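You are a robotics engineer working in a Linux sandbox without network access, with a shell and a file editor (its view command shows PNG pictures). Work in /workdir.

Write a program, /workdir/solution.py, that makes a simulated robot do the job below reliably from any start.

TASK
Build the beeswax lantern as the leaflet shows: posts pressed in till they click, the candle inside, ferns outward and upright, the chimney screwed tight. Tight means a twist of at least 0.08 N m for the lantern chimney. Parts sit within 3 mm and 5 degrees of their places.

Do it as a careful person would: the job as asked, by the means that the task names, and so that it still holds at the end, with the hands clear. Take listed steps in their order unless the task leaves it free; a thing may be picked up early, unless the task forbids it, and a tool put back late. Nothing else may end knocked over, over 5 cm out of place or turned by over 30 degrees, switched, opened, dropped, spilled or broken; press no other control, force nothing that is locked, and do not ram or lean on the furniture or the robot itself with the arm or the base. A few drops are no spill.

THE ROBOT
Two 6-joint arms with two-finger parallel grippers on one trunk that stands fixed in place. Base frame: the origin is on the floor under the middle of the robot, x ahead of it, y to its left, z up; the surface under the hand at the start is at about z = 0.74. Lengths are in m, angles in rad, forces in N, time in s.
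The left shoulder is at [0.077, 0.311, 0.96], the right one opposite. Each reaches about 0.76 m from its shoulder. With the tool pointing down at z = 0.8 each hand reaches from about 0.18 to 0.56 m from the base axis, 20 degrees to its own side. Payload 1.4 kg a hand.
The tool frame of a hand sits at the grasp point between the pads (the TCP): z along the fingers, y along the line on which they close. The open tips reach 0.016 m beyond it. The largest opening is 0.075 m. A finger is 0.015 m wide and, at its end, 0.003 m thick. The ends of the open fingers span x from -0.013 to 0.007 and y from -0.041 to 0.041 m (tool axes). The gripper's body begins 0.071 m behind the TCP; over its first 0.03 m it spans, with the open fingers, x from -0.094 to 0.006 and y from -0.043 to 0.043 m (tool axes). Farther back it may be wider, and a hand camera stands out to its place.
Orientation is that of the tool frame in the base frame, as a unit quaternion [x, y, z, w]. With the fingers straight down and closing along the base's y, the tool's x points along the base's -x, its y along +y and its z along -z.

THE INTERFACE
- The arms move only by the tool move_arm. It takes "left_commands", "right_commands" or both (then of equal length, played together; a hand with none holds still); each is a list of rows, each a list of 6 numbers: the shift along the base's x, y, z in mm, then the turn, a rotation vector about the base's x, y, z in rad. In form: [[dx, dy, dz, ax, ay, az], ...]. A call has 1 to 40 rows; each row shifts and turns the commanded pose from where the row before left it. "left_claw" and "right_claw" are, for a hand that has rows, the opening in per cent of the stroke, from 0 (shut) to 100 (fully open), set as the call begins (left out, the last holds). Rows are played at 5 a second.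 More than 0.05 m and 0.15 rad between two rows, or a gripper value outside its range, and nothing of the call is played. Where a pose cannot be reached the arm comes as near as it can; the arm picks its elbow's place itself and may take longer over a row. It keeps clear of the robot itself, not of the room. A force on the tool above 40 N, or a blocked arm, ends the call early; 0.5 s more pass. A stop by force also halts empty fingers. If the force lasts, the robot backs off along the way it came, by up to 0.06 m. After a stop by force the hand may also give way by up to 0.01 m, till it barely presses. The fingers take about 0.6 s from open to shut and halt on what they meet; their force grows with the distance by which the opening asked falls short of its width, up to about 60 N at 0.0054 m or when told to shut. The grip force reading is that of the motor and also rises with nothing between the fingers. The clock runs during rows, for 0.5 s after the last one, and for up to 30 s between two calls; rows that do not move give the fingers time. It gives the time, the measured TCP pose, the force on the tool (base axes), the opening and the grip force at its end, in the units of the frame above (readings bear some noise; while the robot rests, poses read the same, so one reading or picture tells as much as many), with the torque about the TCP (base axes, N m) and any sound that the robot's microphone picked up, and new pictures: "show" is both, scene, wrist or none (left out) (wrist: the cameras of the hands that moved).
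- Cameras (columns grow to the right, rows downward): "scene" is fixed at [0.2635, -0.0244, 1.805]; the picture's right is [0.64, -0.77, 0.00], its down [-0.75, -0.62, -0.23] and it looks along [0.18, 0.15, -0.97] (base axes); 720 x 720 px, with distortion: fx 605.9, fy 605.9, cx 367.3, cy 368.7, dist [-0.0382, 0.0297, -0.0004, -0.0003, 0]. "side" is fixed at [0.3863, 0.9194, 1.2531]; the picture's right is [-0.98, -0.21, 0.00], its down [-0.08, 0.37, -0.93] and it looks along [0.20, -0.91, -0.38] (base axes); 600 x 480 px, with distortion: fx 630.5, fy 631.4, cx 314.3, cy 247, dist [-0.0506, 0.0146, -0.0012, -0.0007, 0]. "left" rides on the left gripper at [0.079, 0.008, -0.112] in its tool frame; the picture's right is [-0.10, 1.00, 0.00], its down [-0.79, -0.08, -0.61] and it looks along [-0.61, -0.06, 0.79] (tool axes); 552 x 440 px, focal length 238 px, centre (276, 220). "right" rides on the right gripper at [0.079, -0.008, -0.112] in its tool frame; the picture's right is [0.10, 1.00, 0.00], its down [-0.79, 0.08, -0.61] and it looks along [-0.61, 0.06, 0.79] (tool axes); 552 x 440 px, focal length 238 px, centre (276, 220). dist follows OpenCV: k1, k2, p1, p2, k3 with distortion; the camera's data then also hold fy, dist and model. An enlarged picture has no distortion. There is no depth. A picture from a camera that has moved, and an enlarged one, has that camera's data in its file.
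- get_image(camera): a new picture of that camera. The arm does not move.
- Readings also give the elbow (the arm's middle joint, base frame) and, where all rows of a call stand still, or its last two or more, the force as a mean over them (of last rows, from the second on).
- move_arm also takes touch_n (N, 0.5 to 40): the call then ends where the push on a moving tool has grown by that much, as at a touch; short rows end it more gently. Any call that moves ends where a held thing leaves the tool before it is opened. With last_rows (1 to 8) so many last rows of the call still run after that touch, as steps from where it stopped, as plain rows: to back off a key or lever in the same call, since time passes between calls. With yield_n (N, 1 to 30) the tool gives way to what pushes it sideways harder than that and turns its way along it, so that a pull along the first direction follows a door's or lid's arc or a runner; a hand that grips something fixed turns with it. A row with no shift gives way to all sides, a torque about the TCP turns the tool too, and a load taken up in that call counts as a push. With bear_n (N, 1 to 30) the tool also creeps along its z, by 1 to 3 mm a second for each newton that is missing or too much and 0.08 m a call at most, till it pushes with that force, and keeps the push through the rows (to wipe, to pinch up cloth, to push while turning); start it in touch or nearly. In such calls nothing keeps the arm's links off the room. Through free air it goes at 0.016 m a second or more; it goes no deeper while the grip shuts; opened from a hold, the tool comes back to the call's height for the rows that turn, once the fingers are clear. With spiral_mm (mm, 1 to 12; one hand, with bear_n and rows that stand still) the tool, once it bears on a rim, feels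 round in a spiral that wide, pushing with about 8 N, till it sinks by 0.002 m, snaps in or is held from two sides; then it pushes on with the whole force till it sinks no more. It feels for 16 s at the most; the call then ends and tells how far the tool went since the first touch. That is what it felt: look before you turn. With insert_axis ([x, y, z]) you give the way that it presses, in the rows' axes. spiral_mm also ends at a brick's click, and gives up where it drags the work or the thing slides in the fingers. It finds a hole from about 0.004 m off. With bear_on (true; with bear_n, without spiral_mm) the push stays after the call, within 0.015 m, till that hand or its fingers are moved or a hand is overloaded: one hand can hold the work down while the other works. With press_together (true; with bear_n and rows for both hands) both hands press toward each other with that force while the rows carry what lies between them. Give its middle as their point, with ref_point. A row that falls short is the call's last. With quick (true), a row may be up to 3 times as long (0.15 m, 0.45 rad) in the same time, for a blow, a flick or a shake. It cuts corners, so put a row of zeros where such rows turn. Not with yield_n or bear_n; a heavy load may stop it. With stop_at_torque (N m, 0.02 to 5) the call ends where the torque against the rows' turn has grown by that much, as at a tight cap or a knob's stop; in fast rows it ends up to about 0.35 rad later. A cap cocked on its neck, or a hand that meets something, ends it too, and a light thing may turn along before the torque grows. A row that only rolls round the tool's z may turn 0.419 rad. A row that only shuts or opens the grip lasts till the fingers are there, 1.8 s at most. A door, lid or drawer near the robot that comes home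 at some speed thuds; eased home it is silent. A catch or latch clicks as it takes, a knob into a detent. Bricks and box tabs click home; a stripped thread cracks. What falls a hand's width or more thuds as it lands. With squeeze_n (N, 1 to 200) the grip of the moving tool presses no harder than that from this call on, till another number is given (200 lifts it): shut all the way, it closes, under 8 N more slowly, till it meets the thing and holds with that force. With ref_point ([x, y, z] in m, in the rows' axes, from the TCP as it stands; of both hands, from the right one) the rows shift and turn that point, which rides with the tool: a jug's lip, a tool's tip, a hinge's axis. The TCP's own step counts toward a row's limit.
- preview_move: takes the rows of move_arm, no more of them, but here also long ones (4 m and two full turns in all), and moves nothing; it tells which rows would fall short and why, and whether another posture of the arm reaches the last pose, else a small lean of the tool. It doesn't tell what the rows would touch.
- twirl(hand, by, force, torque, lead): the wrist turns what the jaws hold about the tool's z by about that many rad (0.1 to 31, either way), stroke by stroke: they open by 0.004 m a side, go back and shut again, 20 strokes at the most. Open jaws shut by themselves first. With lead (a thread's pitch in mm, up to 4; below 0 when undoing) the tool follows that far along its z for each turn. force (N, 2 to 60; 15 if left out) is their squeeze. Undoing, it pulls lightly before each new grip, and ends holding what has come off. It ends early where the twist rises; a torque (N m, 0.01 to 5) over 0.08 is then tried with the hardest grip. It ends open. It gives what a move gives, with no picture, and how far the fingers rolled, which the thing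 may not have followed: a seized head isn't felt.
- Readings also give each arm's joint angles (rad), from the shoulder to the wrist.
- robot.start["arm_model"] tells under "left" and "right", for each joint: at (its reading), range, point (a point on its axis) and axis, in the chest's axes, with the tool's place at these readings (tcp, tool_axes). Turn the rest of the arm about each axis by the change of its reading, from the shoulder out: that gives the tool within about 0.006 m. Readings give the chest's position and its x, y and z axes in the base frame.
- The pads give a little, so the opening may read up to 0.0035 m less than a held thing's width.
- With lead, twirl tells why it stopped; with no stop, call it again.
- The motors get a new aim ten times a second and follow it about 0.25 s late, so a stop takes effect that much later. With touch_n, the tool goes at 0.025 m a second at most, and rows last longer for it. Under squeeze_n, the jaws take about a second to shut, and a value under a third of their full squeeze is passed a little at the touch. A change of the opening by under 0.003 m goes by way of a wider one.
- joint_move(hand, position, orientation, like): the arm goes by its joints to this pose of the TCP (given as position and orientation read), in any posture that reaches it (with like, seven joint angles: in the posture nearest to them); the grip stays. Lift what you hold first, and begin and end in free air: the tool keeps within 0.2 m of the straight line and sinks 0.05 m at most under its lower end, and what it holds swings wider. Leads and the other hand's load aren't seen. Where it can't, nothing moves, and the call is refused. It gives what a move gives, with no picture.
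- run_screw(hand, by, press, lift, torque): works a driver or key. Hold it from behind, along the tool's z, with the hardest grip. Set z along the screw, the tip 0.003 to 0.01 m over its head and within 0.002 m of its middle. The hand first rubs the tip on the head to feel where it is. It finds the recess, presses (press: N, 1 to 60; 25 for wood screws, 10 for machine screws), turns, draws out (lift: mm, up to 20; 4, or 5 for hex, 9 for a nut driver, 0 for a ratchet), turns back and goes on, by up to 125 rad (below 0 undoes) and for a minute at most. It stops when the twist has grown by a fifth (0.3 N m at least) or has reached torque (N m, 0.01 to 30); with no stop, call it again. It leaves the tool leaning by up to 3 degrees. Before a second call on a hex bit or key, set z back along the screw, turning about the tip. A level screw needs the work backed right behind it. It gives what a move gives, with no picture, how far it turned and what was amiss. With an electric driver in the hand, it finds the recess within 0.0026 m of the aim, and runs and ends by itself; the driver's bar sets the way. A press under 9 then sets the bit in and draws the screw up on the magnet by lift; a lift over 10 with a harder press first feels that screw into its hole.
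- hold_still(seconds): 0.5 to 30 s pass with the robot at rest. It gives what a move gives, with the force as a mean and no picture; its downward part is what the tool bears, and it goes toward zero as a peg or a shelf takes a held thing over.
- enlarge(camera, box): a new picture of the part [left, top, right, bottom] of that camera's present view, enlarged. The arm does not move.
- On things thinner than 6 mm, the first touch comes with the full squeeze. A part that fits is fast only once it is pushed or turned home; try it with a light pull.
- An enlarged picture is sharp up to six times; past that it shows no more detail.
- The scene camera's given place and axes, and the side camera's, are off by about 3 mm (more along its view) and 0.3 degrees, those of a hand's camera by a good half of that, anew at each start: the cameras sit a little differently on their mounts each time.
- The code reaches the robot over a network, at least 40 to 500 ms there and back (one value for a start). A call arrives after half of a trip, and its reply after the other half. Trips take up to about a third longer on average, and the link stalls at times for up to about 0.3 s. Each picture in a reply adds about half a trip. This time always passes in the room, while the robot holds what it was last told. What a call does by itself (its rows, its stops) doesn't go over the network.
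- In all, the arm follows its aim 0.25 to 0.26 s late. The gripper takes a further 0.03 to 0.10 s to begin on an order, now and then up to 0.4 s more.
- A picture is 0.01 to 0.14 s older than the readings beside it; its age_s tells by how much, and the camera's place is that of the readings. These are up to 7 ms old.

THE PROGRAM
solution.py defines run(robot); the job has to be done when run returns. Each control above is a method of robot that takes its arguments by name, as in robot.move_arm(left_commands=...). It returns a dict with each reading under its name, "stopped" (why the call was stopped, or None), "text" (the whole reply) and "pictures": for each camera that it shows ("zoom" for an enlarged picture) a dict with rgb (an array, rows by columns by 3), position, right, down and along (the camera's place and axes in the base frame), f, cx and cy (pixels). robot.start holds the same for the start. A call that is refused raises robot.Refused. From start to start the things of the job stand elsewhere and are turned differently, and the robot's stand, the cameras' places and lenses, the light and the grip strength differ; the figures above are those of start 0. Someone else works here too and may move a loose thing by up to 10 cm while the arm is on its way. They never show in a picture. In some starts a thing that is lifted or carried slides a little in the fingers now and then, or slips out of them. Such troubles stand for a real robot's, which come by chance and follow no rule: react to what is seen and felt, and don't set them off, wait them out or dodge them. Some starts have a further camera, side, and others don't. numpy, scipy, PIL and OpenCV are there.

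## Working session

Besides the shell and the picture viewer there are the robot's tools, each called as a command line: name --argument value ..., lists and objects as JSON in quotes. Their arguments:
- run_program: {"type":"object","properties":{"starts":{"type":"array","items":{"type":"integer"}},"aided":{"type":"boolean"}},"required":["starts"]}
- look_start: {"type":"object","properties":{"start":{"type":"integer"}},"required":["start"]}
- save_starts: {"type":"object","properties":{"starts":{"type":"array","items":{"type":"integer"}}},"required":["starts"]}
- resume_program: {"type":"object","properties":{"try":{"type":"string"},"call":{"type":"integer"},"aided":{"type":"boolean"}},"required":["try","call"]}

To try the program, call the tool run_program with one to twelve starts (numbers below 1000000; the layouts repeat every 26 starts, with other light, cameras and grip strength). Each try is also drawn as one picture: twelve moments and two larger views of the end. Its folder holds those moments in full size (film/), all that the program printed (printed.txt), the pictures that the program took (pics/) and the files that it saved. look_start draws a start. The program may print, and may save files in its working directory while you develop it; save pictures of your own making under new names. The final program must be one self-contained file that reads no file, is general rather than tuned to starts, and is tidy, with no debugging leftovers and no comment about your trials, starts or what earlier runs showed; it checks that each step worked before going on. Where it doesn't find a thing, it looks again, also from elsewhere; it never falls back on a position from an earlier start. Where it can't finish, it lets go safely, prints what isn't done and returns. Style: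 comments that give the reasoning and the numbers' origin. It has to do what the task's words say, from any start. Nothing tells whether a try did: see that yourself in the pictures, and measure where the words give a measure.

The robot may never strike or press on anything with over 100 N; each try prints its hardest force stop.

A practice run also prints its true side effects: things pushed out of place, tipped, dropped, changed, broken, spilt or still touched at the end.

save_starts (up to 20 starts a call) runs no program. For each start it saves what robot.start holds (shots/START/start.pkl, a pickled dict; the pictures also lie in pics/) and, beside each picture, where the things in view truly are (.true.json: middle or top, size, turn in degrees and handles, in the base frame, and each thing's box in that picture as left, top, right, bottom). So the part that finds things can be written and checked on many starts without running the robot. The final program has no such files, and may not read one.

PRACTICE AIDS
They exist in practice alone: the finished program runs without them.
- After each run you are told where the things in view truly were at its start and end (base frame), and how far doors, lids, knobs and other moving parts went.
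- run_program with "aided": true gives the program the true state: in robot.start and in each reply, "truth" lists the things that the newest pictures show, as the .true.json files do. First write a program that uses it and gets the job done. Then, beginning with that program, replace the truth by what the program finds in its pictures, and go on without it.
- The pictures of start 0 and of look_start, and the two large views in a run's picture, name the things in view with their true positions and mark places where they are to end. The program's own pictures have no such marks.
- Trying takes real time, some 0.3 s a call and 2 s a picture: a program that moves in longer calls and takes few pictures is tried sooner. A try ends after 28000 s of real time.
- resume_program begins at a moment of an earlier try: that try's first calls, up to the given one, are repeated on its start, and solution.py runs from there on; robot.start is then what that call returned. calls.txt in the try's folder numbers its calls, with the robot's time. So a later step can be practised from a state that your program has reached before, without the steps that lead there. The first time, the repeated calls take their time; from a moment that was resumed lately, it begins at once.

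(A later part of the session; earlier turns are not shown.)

```bash
cd /workdir; cat src/80_job.py; cat aid.py; cat lib.py; cat t8.py; cat t22.py; cat t19.py
```

```text
# ---------------------------------------------------------------------------
# The job
# ---------------------------------------------------------------------------
POSTS_TOP = BASE_HEIGHT - TENON + POST_TOP      # above the base's underside


def post_grips():
    # At 13 degrees of tilt the push runs through the soft wrist joints and does not bend them.
    return [Grip(tool_at((0, 0, POST_TOP - 0.014), tilt), 2 * POST_HALF, 0.032, 0.044, 0.028, abs(tilt - 13) / 30)
            for tilt in (0, 13, 22, 32)]


def candle_grips():
    return [Grip(tool_at((0, 0, CANDLE_HEIGHT - 0.006), tilt, pad=(-0.003, 0, 0.008)), 2 * CANDLE_RADIUS, 0.058, 0.02, 0.02,
                 abs(tilt - 18) / 60) for tilt in (10, 18, 26, 34)]


def pane_grips():
    return [Grip(tool_at((along * math.cos(heading * DEG), 0, PANE_HEIGHT - 0.016), tilt, heading), PANE_THICK, 0.02, 0.038, 0.032,
                 abs(tilt - 10) / 50 + abs(along) * 10)
            for heading in (0, 180) for tilt, along in ((-25, -0.025), (-12, -0.02), (0, -0.012), (10, -0.006), (20, 0), (32, 0))]


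def roof_grips():
    width = ROOF_HALF - RING_INNER
    grips = []
    for tilt, side in itertools.product((5, 15, 25, 35, 45), (-1, 1)):
        height = 0.002 + 0.006 * (math.cos(tilt * DEG) + math.sin(tilt * DEG))
        tool = tool_at((0, side * (RING_INNER + width / 2), height), tilt, pad=(-0.003, 0, 0.01))
        grips.append(Grip(tool, width + 0.001, width + 0.014, 0.018, 0.025, abs(tilt - 15) / 60))
    return grips


def chimney_grips():
    return [Grip(tool_at((0, 0, 0.017), tilt, pad=(-0.003, 0, 0.01)), 2 * CHIMNEY_RADIUS, 0.066, 0.038, 0.02, abs(tilt - 10) / 60)
            for tilt in (0, 10, 20, 30, 40)]


class Job(Bench):
    def seats(self, T, count):
        return [Frame(T @ turn, self.all("base")[0]) for turn in turns(count)]

    def fetch(self, thing, grips, symmetry, seats, height):
        cost, *plan = self.choose(thing, grips, turns(symmetry), seats, height)
        if not plan:
            raise Trouble("the %s is out of reach" % thing.kind)
        hand, grip, turn, seat = plan
        thing.T = thing.T @ turn
        self.take(hand, thing, grip)
        return hand, grip, seat

    def move_base(self, hand, grip, goal):
        base = self.all("base")[0]
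        self.reach_for(hand, base, grip)
        hand.glide(up(hand.T, -0.004), step=0.004)
        hand.wait(4, claw=0.05)
        base.attach(hand)
        force = 7.0
        for _ in range(4):
            start, now = hand.T, base.world()
            turn = wrap(yaw_of(goal) - yaw_of(now))
            way = np.append(goal[:2, 3] - now[:2, 3], 0)
            if norm(way) < 0.006 and abs(turn) < 4 * DEG:
                break
            end = standing(*(now[:2, 3] + way[:2]), turn, 0) @ shift(*-now[:2, 3]) @ start
            count = max(3, math.ceil(max(norm(way) / 0.006, abs(turn) / 0.04)))
            share = norm(way) / math.hypot(norm(way), 0.053 * turn)
            path = []
            for k in range(count + 1):
                T = between(start, end, k / count)
                ramp = min(1, (k + 1) / 4) * force
                path.append(hand.yielding(hand.joints_for(T)[0], unit(way) * share * ramp + DOWN * 3, T[:3, 3],
                                          UPRIGHT * np.sign(turn) * 0.053 * math.sqrt(1 - share ** 2) * ramp))
            hand.play(path + path[-1:])
            force += 1.5
        hand.play([hand.q] * 3)
        hand.wait(3, claw=grip.opening)
        base.attach(None)
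        base.T = standing(*base.T[:2, 3], yaw_of(base.T))
        hand.glide(up(hand.T, 0.05))
        views = [hand.view(), hand.view(corners_of(base))]
        fit = Fit(views, [base], self.screens(), {base: (0.008, 0.008, 0.0002, 0.002, 0.002, 0.1), hand: hand.spread()}).locate(base)
        hand.learn(fit)

    def mount_post(self):
        base = self.all("base")[0]
        taken = [post.T[:2, 3] for post in self.all("post") if post.parent is base]
        sockets = [shift(sx * SOCKET_AT, sy * SOCKET_AT, BASE_HEIGHT - TENON) for sx, sy in CORNERS]
        sockets = [T for T in sockets if all(norm(T[:2, 3] - p) > 0.01 for p in taken)]
        socket = max(sockets, key=lambda T: norm((base.T @ T)[:3, 3] - shoulder("left")))
        post = min((post for post in self.all("post") if post.parent is not base), key=lambda post: post.world()[1, 3])
        hand, grip, seat = self.fetch(post, post_grips(), 4, self.seats(socket, 4), TENON + 0.02)
        foot = np.array([(0, 0, -0.005), (0, 0, 0.02)])
        self.offer(hand, seat, TENON, foot)
        for _ in range(4):
            self.align(hand, seat, TENON + 0.004, foot, (0.0006, 0.0006, 0.0015, 0.012, 0.012, 0.02))
            self.lower(hand, seat, 0.002)
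            if self.above(hand, seat) < TENON - 0.003:
                break
            self.lower(hand, seat, TENON + 0.005)
        else:
            raise Trouble("a post does not enter its socket")
        for newtons in (4, 7, 10, 14, 18):
            if self.press(hand, seat, newtons):
                break
        self.press(hand, seat, -5)
        if self.above(hand, seat) > 0.003:
            raise Trouble("a post does not hold")
        self.settle(hand, grip, seat)

    def place_candle(self):
        hand, grip, seat = self.fetch(self.all("candle")[0], candle_grips(), 24, self.seats(shift(z=BASE_HEIGHT - WELL_DEPTH), 4), 0.1)
        foot = ring_points(CANDLE_RADIUS, 0, 8)
        self.offer(hand, seat, WELL_DEPTH + 0.07, foot)
        self.lower(hand, seat, WELL_DEPTH + 0.008, 0.005)
        self.align(hand, seat, WELL_DEPTH + 0.004, foot, (0.0006, 0.0006, 0.0015, 0.015, 0.015, 0.05))
        self.lower(hand, seat, -0.001)
        self.press(hand, seat, 3)
        self.settle(hand, grip, seat)
        hand.glide(up(hand.T, 0.05))


"""Development only: world from the truth, logging, drawing of fits, checkpoints."""
import sys; sys.path.insert(0,'/workdir')
from lib import *
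import lib,re,functools,traceback,s2
CWD=os.getcwd()
def start_number():
    return int(re.search(r'start(\d+)',CWD).group(1))
def truth_now():
    os.chdir('/workdir'); T=s2.truth(start_number()%26); os.chdir(CWD); return T
def world_from_truth(bench,T):
    d=dict(truth_poses(T)); th=bench.things
    for n in ('base','post holder','pane holder','roof','candle','chimney'):
        if n in d: th.append(Body(n,d[n]))
    for k in range(4):
        th.append(Body('post',shift((k-1.5)*0.048,0,0.008),bench.all('post holder')[0]))
        th.append(Body('pane',shift(0,(k-1.5)*0.04,0.006),bench.all('pane holder')[0]))
def extra(r): return [l for l in r['text'].split('\n') if not any(l.startswith(k) for k in('left_','right_','chest','t:','stops so far','left joints','right joints'))]
def rep(h,tag=''):
    print('  '*DEPTH[0]+'#%d'%h.robot.n,h.name[0],tag,(h.T[:3,3]*1000).round(1),'lag',((h.q-h.aim())*1000).round().astype(int),'F',h.force,'w',h.opening,h.reply[h.name+'_grip_force'],extra(h.reply) or '',flush=True)
COUNT=[0]; DEPTH=[0]; OPT=dict(draw=True,dump=True)
def _hand_state(s): return {k:v for k,v in s.__dict__.items() if k not in('robot','reply')}
Hand.__getstate__=_hand_state
def _view_state(s): return dict(s.__dict__,maps={},image=s.image.round().clip(0,255).astype(np.uint8))
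def _view_set(s,d): s.__dict__.update(d,image=d['image'].astype(np.float32))
View.__getstate__=_view_state; View.__setstate__=_view_set
def draw(fit,tag='',scale=1.6):
    COUNT[0]+=1
    if OPT['draw']: sheet([overlay(v,fit,scale) for v in fit.views],'fit%03d.jpg'%COUNT[0],2)
    if OPT['dump']: pickle.dump(fit,open('fit%03d.pkl'%COUNT[0],'wb'))
    kinds={}
    for b in fit.bodies: kinds.setdefault(b.kind,[]).append(b)
    print('  '*DEPTH[0]+'fit',COUNT[0],tag,' '.join('%s %.2f/%d'%(k,*fit.support(v)) for k,v in kinds.items()),'|',' '.join('%s %s'%(getattr(f,'kind','f'),(fit.change(f)*1000).round(1).tolist()) for f in fit.frames if abs(fit.change(f)).max()>0.0003),flush=True)
def off(a,b): return (step_of(inverse(b)@a)*1000).round(1)
INFIT=[0]
def _wrapfit(name):
    f=getattr(Fit,name)
    @functools.wraps(f)
    def g(s,*a,**k):
        INFIT[0]+=1
        try: r=f(s,*a,**k)
        finally: INFIT[0]-=1
        if not INFIT[0] and TRACE[0]: draw(s,name)
        return r
    setattr(Fit,name,g)
TRACE=[False]
def _short(a):
    if isinstance(a,Hand): return a.name
    if isinstance(a,Body): return a.kind
    if isinstance(a,Grip): return 'grip(tilt %.0f)'%(np.degrees(np.arctan2(a.tool[2,0]*-1,-a.tool[2,2])))
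    if isinstance(a,(float,int,str,bool)): return str(round(a,4) if isinstance(a,float) else a)
    if isinstance(a,np.ndarray) and a.shape==(4,4): return str((a[:3,3]*1000).round().astype(int))
    if isinstance(a,tuple): return '('+','.join(map(_short,a))+')'
    return '.'
def _wrapstep(cls,name):
    f=getattr(cls,name)
    @functools.wraps(f)
    def g(s,*a,**k):
        print('  '*DEPTH[0]+'> %s(%s) #%d'%(name,','.join(map(_short,a)),s.robot.n),flush=True); DEPTH[0]+=1
        try:
            r=f(s,*a,**k)
            if r is not None: print('  '*DEPTH[0]+'=',_short(r))
            if name in('lower','press','align') and a[0].held: print('  '*DEPTH[0]+'off',off(a[0].held.world(),a[1].world()))
            return r
        except Trouble as e:
            print('  '*DEPTH[0]+'!! TROUBLE',e,flush=True); raise
        finally: DEPTH[0]-=1
    setattr(cls,name,g)
def trace():
    TRACE[0]=True; sys.stdout=open('out.txt','w')
    _wrapfit('refine'); _wrapfit('locate')
    quiet={'other','all','family','screens','obstacles','strain','above','seats','park'}|set(getattr(lib,'QUIET',()))
    for cls in Job.__mro__[:-1]:
        for name,f in list(cls.__dict__.items()):
            if callable(f) and not name.startswith('_') and name not in quiet: _wrapstep(cls,name)
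    play=Hand.play; steer=Hand.steer; ins=[0]
    def p(s,*a,**k):
        r=play(s,*a,**k)
        if not ins[0] or extra(s.reply): rep(s,'claw %.3f'%k['claw'] if k.get('claw') is not None else '')
        return r
    def st(s,frame,goal,*a,**k):
        n=s.robot.n; ins[0]+=1
        try: r=steer(s,frame,goal,*a,**k)
        finally: ins[0]-=1
        if s.robot.n>n: print('  '*DEPTH[0]+'steer',r,s.robot.n-n,off(frame.world(),goal))
        return r
    Hand.play=p; Hand.steer=st
def checkpoint(job,name):
    h=job.hands[0]; h.wait(1)
    pickle.dump({k:v for k,v in job.__dict__.items() if k!='robot'},open('state_%s.pkl'%name,'wb')); print('CHECKPOINT',name,job.robot.n,flush=True)
def restore(robot,path):
    job=Job.__new__(Job); job.__dict__.update(pickle.load(open('/workdir/runs/'+path,'rb'))); job.robot=robot; job.__dict__.setdefault('lookout',None)
    for h in job.hands:
        h.robot=robot; h.note(robot.start); h.__dict__.setdefault('misplaced',[]); h.regain_command()
    if not job.all('trunk'): job.things.append(Body('trunk',np.eye(4)))
    for t in job.things:
        if t.kind in SHAPES: t.shape=SHAPES[t.kind]
    return job
"""Loads the parts of the program into one namespace, with drawing aids."""
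import glob as _g
for _f in sorted(_g.glob('/workdir/src/*.py')): exec(compile(open(_f).read(),_f,'exec'))
from dev import Log,load,pic,sheet
import os,json,pickle,time
def overlay(view,sets,scale=2,crop=None):
    sets=getattr(sets,'sets',sets)
    im=cv2.resize(view.image.clip(0,255).astype(np.uint8)[:,:,::-1],None,fx=scale,fy=scale,interpolation=cv2.INTER_CUBIC)
    im=(255*(im/255.)**0.7).astype(np.uint8)
    for e in sets:
        if e.view is not view: continue
        e.place()
        ok=(abs(e.misses())<np.maximum(0.8,0.0004*view.f/e.depth))&(e.strength>0.3) if len(e.found)==len(e.pixels) else np.zeros(len(e.pixels),bool)
        for p,n,o in zip(e.pixels,e.normals,ok):
            t=np.array([n[1],-n[0]])*2.5; c=p*scale-0.5
            cv2.line(im,tuple(((c-t)*16).astype(int)),tuple(((c+t)*16).astype(int)),(0,255,0) if o else (255,0,255),1,cv2.LINE_AA,4)
    if crop is not None: im=im[int(crop[1]*scale):int(crop[3]*scale),int(crop[0]*scale):int(crop[2]*scale)]
    return im
def runpics(run):
    """log entries with their pictures attached"""
    L=load(run); files=sorted(_g.glob(run+'/pics/*.png'),key=lambda f:int(os.path.basename(f).split('_')[0]))
    groups={}
    for f in files: groups.setdefault(int(os.path.basename(f).split('_')[0]),[]).append(f)
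    keys=sorted(groups); k=0
    for e in L:
        if e[3]['pictures']:
            for f in groups[keys[k]]:
                c=os.path.basename(f)[:-4].split('_')[1]
                if c in e[3]['pictures']: e[3]['pictures'][c]['file']=f
            k+=1
    return L
def getpic(p):
    p=dict(p); p['rgb']=cv2.imread(p['file'])[:,:,::-1].copy(); return p
NAMES={'lantern base':'base','lantern post':'post','beeswax pane':'pane','lantern roof':'roof','votive candle':'candle','lantern chimney':'chimney','post holder':'post holder','pane holder':'pane holder'}
def truth_poses(T):
    return [(NAMES[x['name']],standing(x['centre'][0],x['centre'][1],x['yaw']*DEG,x['foot_top_z'][0])) for x in T if x['name'] in NAMES]
from aid import *
class Fake:
    class Refused(Exception): pass
    def joint_move(s,**k): raise s.Refused()
    def __init__(s,i): s.start=pickle.load(open('/workdir/shots/%d/start.pkl'%i,'rb')); s.n=0
def bench(i):
    j=Job(Fake(i)); world_from_truth(j,s2.truth(i)); return j
if __name__=='__main__':
  grips=[Grip(tool_at((along*math.cos(h*DEG),0,PANE_HEIGHT-0.008),tilt,h),PANE_THICK,0.02,0.02,0.028) for h in(0,180) for tilt,along in((-40,0.0),(-25,-0.025),(-25,0.02),(-12,-0.02),(0,-0.012),(10,-0.006),(20,0),(32,0),(32,-0.025),(45,-0.025))]
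  for i in range(26):
    j=bench(i); R=j.hands[1]; rack=j.all('pane holder')[0]; out=[]
    for p in j.all('pane'):
        s=''
        for g in grips:
            e=min(R.ease(up(p.world()@g.tool,h)) for h in(0,0.028))
            s+='#' if e>0.1 else '+' if e>0.03 else '.'
        out.append('%.2f '%norm(p.world()[:2,3]-shoulder('right')[:2])+s[:10]+' '+s[10:])
    print('%2d %4d'%(i,np.degrees(wrap(yaw_of(rack.T)+np.pi/2-bearing('right',rack.T[:3,3])))),' | '.join(out))
from t19 import *
from t8 import bench,Fake
import sys
def fresh():
    th=[Body(n,standing(0,0,-np.pi/2,TABLE+(0.006 if n=='roof' else 0))) for n in('base','roof','candle','pane holder','chimney','post holder','roof rest')]
    for k in range(4):
        th.append(Body('post',shift((k-1.5)*0.048,0,0.008),th[5])); th.append(Body('pane',shift(0,(k-1.5)*0.04,0.006),th[3]))
    return th
ims=[]
for i in map(int,sys.argv[1:]):
    t0=time.time(); v=V(i); j=Job(Fake(i)); d={x['name']:x for x in s2.truth(i%26)+s2.truth(i)}; c=Chart(v); th=fresh()
    known=j.screens(); L=c.leaflet(); out='%2d e%.2f '%(i,c.front_edge())
    if L is None: out+='NO LEAF '
    else: known.append(Body('leaflet',L))
    im=v.image[:,:,::-1].astype(np.uint8).copy()
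    for t in th[:7]:
        fam=[b for b in th if t in b.lineage()]; s=c.find(t,fam,known)
        n={v_:k for k,v_ in NAMES.items()}.get(t.kind,t.kind)
        if n in d:
            e=norm(t.T[:2,3]-d[n]['centre'][:2])*1000; a=abs(wrap(yaw_of(t.T)-d[n]['yaw']*DEG,2*np.pi/SYMMETRY[t.kind]))/DEG
            out+='|%s %.2f %s%.0f %.0f'%(t.kind[:2],s,'**' if e>20 or(a>5 and SYMMETRY[t.kind]<9) else '',e,a if SYMMETRY[t.kind]<9 else 0)
        else: out+='|%s %.2f ?'%(t.kind[:2],s)
        if s>0.4: known+=fam
    if '**' in out or 'NO' in out: print(out,'%.0fs'%(time.time()-t0),flush=True)
    if L is not None:
        s=Shape(); s.rectangle((0,0.33),(-.21,.21),0,0.005)
        for p in v.project(apply(L@pose(rot_y(-54*DEG)),s.points))[0]: cv2.circle(im,tuple(p.astype(int)),2,(0,0,255),-1)
    ims.append(im)
sheet(ims[:12],'v/b%s.jpg'%sys.argv[1],4,w=360)
from lib import *
import s2
def V(i,c='scene'):
    st=pickle.load(open(f'shots/{i}/start.pkl','rb')); p=st['pictures'][c]; return View(p,Frame(camera_pose(p)))
if __name__=='__main__':
  ims=[]
  X,Y=np.meshgrid(np.arange(0.98,0.12,-0.004),np.arange(0.66,-0.66,-0.004),indexing='ij')
  for i in range(40):
    v=V(i); px,_=v.project(np.stack([X,Y,X*0+0.75],-1)); im=v.colours(px)*v.inside(px)[...,None]
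    im=im[:,:,::-1].astype(np.uint8).copy(); cv2.putText(im,str(i),(5,20),0,0.7,(0,0,255),2)
    ims.append(im)
  print(np.array([V(i).frame.T[:3,3] for i in range(40)]).round(2).T, [round(V(i).f) for i in range(40)])
  sheet(ims[:30],'v/a.jpg',5)
```

```bash
cd /workdir; cat old/e22.py; echo ------; cat old/e24.py; echo -----; cat solution.py; echo ----; ls old old/src_v2; cat s2.py ed.py peek.sh dev.py
```

```text
import sys; sys.path.insert(0,'/workdir')
from aid import *
trace()
def run(robot):
    r=Log(robot); j=restore(r,'014_start7/state_candle.pkl'); L,R=j.hands
    base=j.all('base')[0]; roof=j.all('roof')[0]
    roof.doubt=(0.003,0.003,0.006,0.06,0.06,0.03); roof.T=up(roof.T,0.008)
    PIN=PIN_TOP-POST_TOP
    h,g,seat=j.fetch(roof,roof_grips(),4,j.seats(shift(z=POSTS_TOP),4),PIN+0.028)
    region=np.array([(sx*0.066,sy*0.066,-0.01) for sx,sy in CORNERS])
    j.offer(h,seat,PIN,region)
    j.enter(h,seat,PIN,region,(0.0008,0.0008,0.0012,0.015,0.015,0.01))
    j.lower(h,seat,0.0)
    for n in (3,6,10): j.press(h,seat,n)
    j.sight(h,apply(seat.world(),region)); print(off(roof.world(),seat.world()))
    j.settle(h,g,seat)
    j.park(h)
    ch=j.all('chimney')[0]
    def keep(tag,h):
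        v=h.view(apply(base.world(),ring_points(0.035,POSTS_TOP+0.015,8).tolist()+[(0,0,POSTS_TOP+0.06)]),60); cv2.imwrite(tag+'.jpg',v.image[:,:,::-1])
    seats=j.seats(shift(z=POSTS_TOP+RING_TOP-0.007),12)
    h,g,seat=j.fetch(ch,chimney_grips(),24,seats,0.035)
    region=ring_points(0.03,0,8)
    j.offer(h,seat,0.007,region)
    j.post_lookout(h,seat,0.0)
    o=j.other(h)
    keep('a',o)
    j.sight(h,apply(seat.world(),region))
    tol=(0.0006,0.0006,0.0012,0.012,0.012,0.05)
    h.steer(ch,up(seat.world(),0.009),tol)
    keep('b',o)
    j.lower(h,seat,0.0)
    j.press(h,seat,2)
    keep('c',o)
    j.sight(h,apply(seat.world(),region)); print(off(ch.world(),seat.world()))
    j.let_go(h,g)
    keep('d',o)
    checkpoint(j,'chimney')
------
import sys; sys.path.insert(0,'/workdir')
from aid import *
trace()
def run(robot):
    r=Log(robot); j=restore(r,'022_start7/state_chimney.pkl'); L,R=j.hands
    base=j.all('base')[0]; ch=j.all('chimney')[0]; h=R
    def keep(tag):
        v=L.view(apply(base.world(),ring_points(0.035,POSTS_TOP+0.015,8).tolist()+[(0,0,POSTS_TOP+0.06)]),60); cv2.imwrite(tag+'.jpg',v.image[:,:,::-1].astype(np.uint8))
        f=Fit([v],[ch,j.all('roof')[0]],j.screens(),{ch:(0.0003,0.0003,0.002,0.01,0.01,0.001),L:L.spread()}).refine()
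        print('CH',off(ch.world(),base.world()))
    g=chimney_grips()[0]
    head=bearing('right',ch.world()[:3,3])
    def at(a,dz=0): return up(standing(*base.world()[:2,3],head+a,ch.world()[2,3])@g.tool,dz)
    print([round(h.ease(at(a)),2) for a in np.arange(-2,2.1,0.25)])
    h.glide(at(0,0.04),claw=0.062)
    h.glide(at(0),step=0.004)
    last=0; tight=0
    for k in range(9):
        h.follow([h.joints_for(at(a))[0] for a in np.linspace(last,0.9,12)])
        h.steer(h,at(0.9),(0.0007,0.0007,0.001,0.01,0.01,0.05))
        h.wait(6,claw=0,squeeze_n=10)
        a=0.9
        while a>-0.9:
            step=0.3 if k<5 else 0.1
            path=[h.yielding(h.joints_for(at(b))[0],DOWN*1.5,h.T[:3,3]) for b in np.linspace(a,a-step,5)[1:]]
            h.follow(path); a-=step
            tz=h.reply['right_torque'][2]; print('T',k,round(a,2),h.reply['right_torque'],'yawlag',round(wrap(yaw_of(h.read)-yaw_of(h.command)),4))
            if tz>0.2: tight+=1
            if tight>3: break
        last=a
        h.play([h.q]*2); h.wait(3,claw=0.062)
        keep('s%d'%k)
        if tight>3: break
    checkpoint(j,'tight')
-----
import sys; sys.path.insert(0,'/workdir')
from aid import *
trace()
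def run(robot):
    r=Log(robot); j=restore(r,'024_start7/state_tight.pkl'); L,R=j.hands
    h=R
    def ramp(tag,sign,n,step,stop):
        q0=h.q.copy(); out=[]
        for k in range(1,n+1):
            q=q0.copy(); q[5]+=sign*step*k
            h.play([q]*2); out.append('%d:%.2f'%((h.q-q0)[5]*1000,h.reply['right_torque'][2])+(str(extra(h.reply)) if extra(h.reply) else ''))
            if abs(h.reply['right_torque'][2])>stop or abs(h.q-q0)[5]>0.2: break
        print('RAMP',tag,' '.join(out)); h.play([h.q]*2)
    h.wait(6,claw=0,squeeze_n=40)
    ramp('undo',-1,25,0.01,2)
    ramp('tighten .2',1,40,0.01,0.2)
    ramp('tighten .2',1,40,0.01,0.2)
    ramp('undo',-1,25,0.01,2)
    ramp('tighten',1,40,0.015,1.0)
    ramp('tighten',1,40,0.015,1.0)
    h.wait(3,claw=0.062)
----
old:
e22.py
e24.py
src_v1
src_v2

old/src_v2:
00_head.py
10_geometry.py
20_shapes.py
25_parts.py
30_vision.py
35_survey.py
40_hand.py
50_paths.py
70_work.py
80_job.py
import pickle, json, numpy as np, glob
def truth(i):
    th={}
    for c in ['scene','side','left','right']:
        try: t=json.load(open(f'shots/{i}/pics/000_{c}.true.json'))['things']
        except: continue
        for x in t: th[(x['name'],tuple(x['centre']))]=x
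    return list(th.values())
if __name__=='__main__':
  names=set()
  for i in range(40):
    T=truth(i); d={x['name']:x for x in T}; names|=set((x['name'],tuple(x['size'])) for x in T)
    def f(n,z=False):
        if n not in d: return '   --   '
        x=d[n]; return '%.2f,%5.2f'%tuple(x['centre'][:2])+(' %4d'%x['yaw'] if z else '')
    print('%2d'%i,'B',f('lantern base',1),'|PH',f('post holder',1),'|pane',f('pane holder',1),'|roof',f('lantern roof',1),d['lantern roof']['centre'][2],d['lantern roof']['tilt'],'|rest',f('roof rest'),'|ch',f('lantern chimney'),'|ca',f('votive candle'))
  print(names)
def edit(f,*pairs):
    s=open(f).read()
    for a,b in pairs:
        assert s.count(a)==1,(f,a,s.count(a))
        s=s.replace(a,b)
    open(f,'w').write(s)
#!/bin/bash
# peek.sh RUN PATTERN : lines of a run's trace
grep -E "$2" runs/$1/out.txt | sed 's/^ *//; s/  */ /g; s/\[ /[/g' | cut -c1-${3:-150}
"""Development helpers (never part of the final program)."""
import pickle, json, glob, os, time
import numpy as np, cv2
from scipy.spatial.transform import Rotation as Ro
np.set_printoptions(precision=4,suppress=True,linewidth=170)
class Log:
    """Wraps the robot and keeps every call with its reply."""
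    def __init__(s,robot):
        s.r=robot; s.start=robot.start; s.Refused=robot.Refused; s.n=0; s.f=open('log.pkl','wb'); s.tag=''
        s.dump('start',{},robot.start)
    def dump(s,name,kw,r):
        q={k:v for k,v in r.items() if k!='pictures'}
        q['pictures']={c:{k:v for k,v in p.items() if k!='rgb'} for c,p in r.get('pictures',{}).items()}
        pickle.dump((s.n,name,kw,q,s.tag),s.f); s.f.flush()
    def __getattr__(s,name):
        def call(**kw):
            r=getattr(s.r,name)(**kw); s.n+=1; s.dump(name,kw,r); return r
        return call
def load(run):
    out=[]
    with open(f'{run}/log.pkl','rb') as f:
        while True:
            try: out.append(pickle.load(f))
            except EOFError: break
    return out
def pic(path):
    path=path.replace('.png','')
    p=json.load(open(path+'.json'))
    for k in('position','right','down','along','dist'):
        if k in p: p[k]=np.array(p[k])
    p['rgb']=cv2.imread(path+'.png')[:,:,::-1].copy()
    return p
def sheet(ims,path,cols=3,w=None):
    ims=[cv2.imread(i) if isinstance(i,str) else i for i in ims]
    if w: ims=[cv2.resize(i,(w,int(round(i.shape[0]*w/i.shape[1]))),interpolation=cv2.INTER_AREA) for i in ims]
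    H=max(i.shape[0] for i in ims);W=max(i.shape[1] for i in ims)
    rows=(len(ims)+cols-1)//cols
    o=np.zeros((H*rows,W*cols,3),np.uint8)
    for k,i in enumerate(ims): o[k//cols*H:k//cols*H+i.shape[0],k%cols*W:k%cols*W+i.shape[1]]=i
    cv2.imwrite(path,o)
```

View /workdir/start0/pics/000_scene.png

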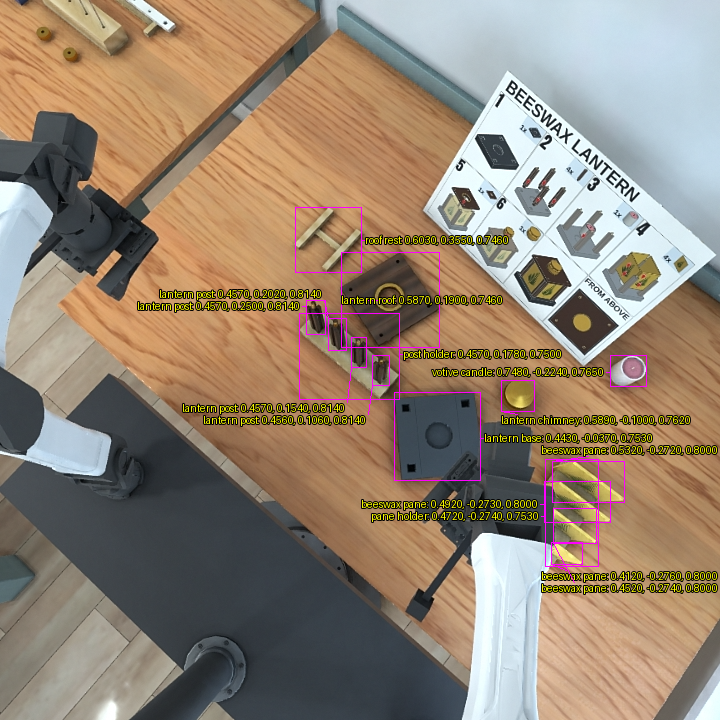

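```bash
cd /workdir; python3 s2.py | head -26 | cut -c1-175; python3 t19.py >/dev/null
```

```text
 0 B 0.44,-0.04   44 |PH 0.46, 0.18  -90 |pane 0.47,-0.27  -88 |roof 0.59, 0.19  162 0.746 0 |rest 0.60, 0.35 |ch 0.59,-0.10 |ca 0.75,-0.22
 1 B 0.56, 0.10  158 |PH 0.42, 0.36  -78 |pane 0.46,-0.23  -74 |roof 0.73, 0.38  162 0.746 0 |rest 0.60, 0.41 |ch 0.36, 0.11 |ca 0.59,-0.05
 2 B 0.33,-0.08  -58 |PH 0.36, 0.22 -113 |pane 0.52,-0.31 -107 |roof 0.57, 0.24  -80 0.758 0 |rest 0.55, 0.26 |ch 0.56,-0.17 |ca 0.58,-0.04
 3 B 0.48, 0.06 -127 |PH 0.36, 0.30  -89 |pane 0.43,-0.25 -103 |roof 0.54, 0.49 -166 0.746 0 |rest 0.60, 0.35 |ch 0.57, 0.25 |ca 0.67,-0.28
 4 B 0.59,-0.01   84 |PH 0.41, 0.34  -95 |pane 0.55,-0.27  -63 |roof 0.61, 0.28  -96 0.755 6 |rest 0.55, 0.35 |ch 0.47, 0.14 |ca 0.28,-0.24
 5 B 0.54, 0.11  -88 |PH 0.32, 0.18 -112 |pane 0.56,-0.29 -112 |roof 0.66, 0.38  -46 0.754 6 |rest 0.55, 0.35 |ch 0.42, 0.49 |ca 0.56,-0.05
 6 B 0.46,-0.00   76 |PH 0.47, 0.19  -69 |pane 0.48,-0.39  -79 |roof 0.75, 0.22 -156 0.746 0 |rest    --    |ch 0.59,-0.15 |ca 0.48,-0.19
 7 B 0.41,-0.05 -140 |PH 0.37, 0.21 -105 |pane 0.47,-0.37  -92 |roof 0.58, 0.28  -83 0.755 6 |rest 0.52, 0.23 |ch 0.39,-0.20 |ca 0.49,-0.48
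 8 B 0.47,-0.05   -2 |PH 0.46, 0.22 -120 |pane 0.39,-0.31  -72 |roof 0.72, 0.29 -148 0.756 8 |rest    --    |ch 0.49, 0.44 |ca 0.64,-0.20
 9 B 0.51,-0.01    5 |PH 0.32, 0.17 -129 |pane 0.47,-0.31 -110 |roof 0.53, 0.47  134 0.753 4 |rest 0.55, 0.35 |ch 0.23, 0.36 |ca 0.46, 0.12
10 B 0.40, 0.08   50 |PH 0.41, 0.35  -88 |pane 0.52,-0.18  -62 |roof 0.64, 0.40  120 0.758 0 |rest 0.62, 0.37 |ch 0.22, 0.14 |ca 0.59, 0.03
11 B 0.39, 0.07   91 |PH 0.42, 0.28 -121 |pane 0.54,-0.19  -60 |roof 0.67, 0.13   67 0.746 0 |rest 0.65, 0.35 |ch 0.55, 0.45 |ca 0.71,-0.25
12 B 0.41,-0.08  -29 |PH 0.40, 0.18  -96 |pane 0.50,-0.40 -116 |roof 0.67, 0.36   74 0.754 5 |rest 0.61, 0.28 |ch 0.59,-0.12 |ca 0.58,-0.24
13 B 0.44, 0.04   79 |PH 0.52, 0.25  -84 |pane 0.54,-0.15  -79 |roof 0.66, 0.26  145 0.754 5 |rest    --    |ch 0.37, 0.20 |ca 0.75, 0.03
14 B 0.56,-0.16  161 |PH 0.41, 0.25  -91 |pane 0.45,-0.35  -78 |roof 0.69, 0.33  108 0.756 6 |rest 0.63, 0.32 |ch 0.53, 0.15 |ca 0.47,-0.01
15 B 0.47, 0.05  -95 |PH 0.37, 0.33  -68 |pane 0.45,-0.28  -96 |roof 0.56, 0.43  -48 0.757 7 |rest 0.56, 0.37 |ch 0.31, 0.10 |ca 0.64,-0.17
16 B 0.49,-0.07  147 |PH 0.49, 0.17  -88 |pane 0.52,-0.40 -101 |roof 0.68, 0.21  -94 0.755 7 |rest    --    |ch 0.65, 0.09 |ca 0.34,-0.20
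17 B 0.45,-0.01   79 |PH 0.37, 0.23  -73 |pane 0.41,-0.29  -81 |roof 0.59, 0.27  -11 0.754 7 |rest 0.57, 0.35 |ch 0.46, 0.19 |ca 0.63,-0.04
18 B 0.38,-0.06   81 |PH 0.50, 0.23  -82 |pane 0.46,-0.22  -74 |roof 0.33, 0.12   90 0.746 0 |rest 0.60, 0.30 |ch 0.70, 0.17 |ca 0.53, 0.04
19 B 0.49,-0.09   45 |PH 0.35, 0.23 -123 |pane 0.55,-0.32  -71 |roof 0.57, 0.13   97 0.746 0 |rest 0.60, 0.30 |ch 0.69, 0.09 |ca 0.67,-0.05
20 B 0.60, 0.09  -75 |PH 0.49, 0.31  -81 |pane 0.49,-0.21  -71 |roof 0.67, 0.32    0 0.754 7 |rest    --    |ch 0.75, 0.06 |ca 0.48,-0.05
21 B 0.58, 0.09  178 |PH 0.39, 0.20  -53 |pane 0.49,-0.27  -90 |roof 0.59, 0.42   45 0.758 0 |rest 0.55, 0.39 |ch 0.41, 0.39 |ca 0.47,-0.08
22 B 0.45,-0.01  170 |PH 0.46, 0.20  -71 |pane 0.50,-0.34  -58 |roof 0.65, 0.35  104 0.754 5 |rest    --    |ch 0.64, 0.09 |ca 0.49,-0.18
23 B 0.45, 0.03   69 |PH 0.36, 0.29  -85 |pane 0.45,-0.29  -61 |roof 0.55, 0.27  -76 0.753 5 |rest 0.56, 0.38 |ch 0.35, 0.44 |ca 0.56,-0.11
24 B 0.39,-0.02   14 |PH 0.47, 0.23 -100 |pane 0.55,-0.34 -106 |roof 0.64, 0.17  -39 0.755 5 |rest 0.60, 0.26 |ch 0.34, 0.13 |ca 0.39,-0.27
25 B 0.51,-0.02    4 |PH 0.42, 0.23  -96 |pane 0.55,-0.26 -126 |roof 0.76, 0.19   47 0.746 0 |rest 0.55, 0.26 |ch 0.24, 0.14 |ca 0.39,-0.24
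```

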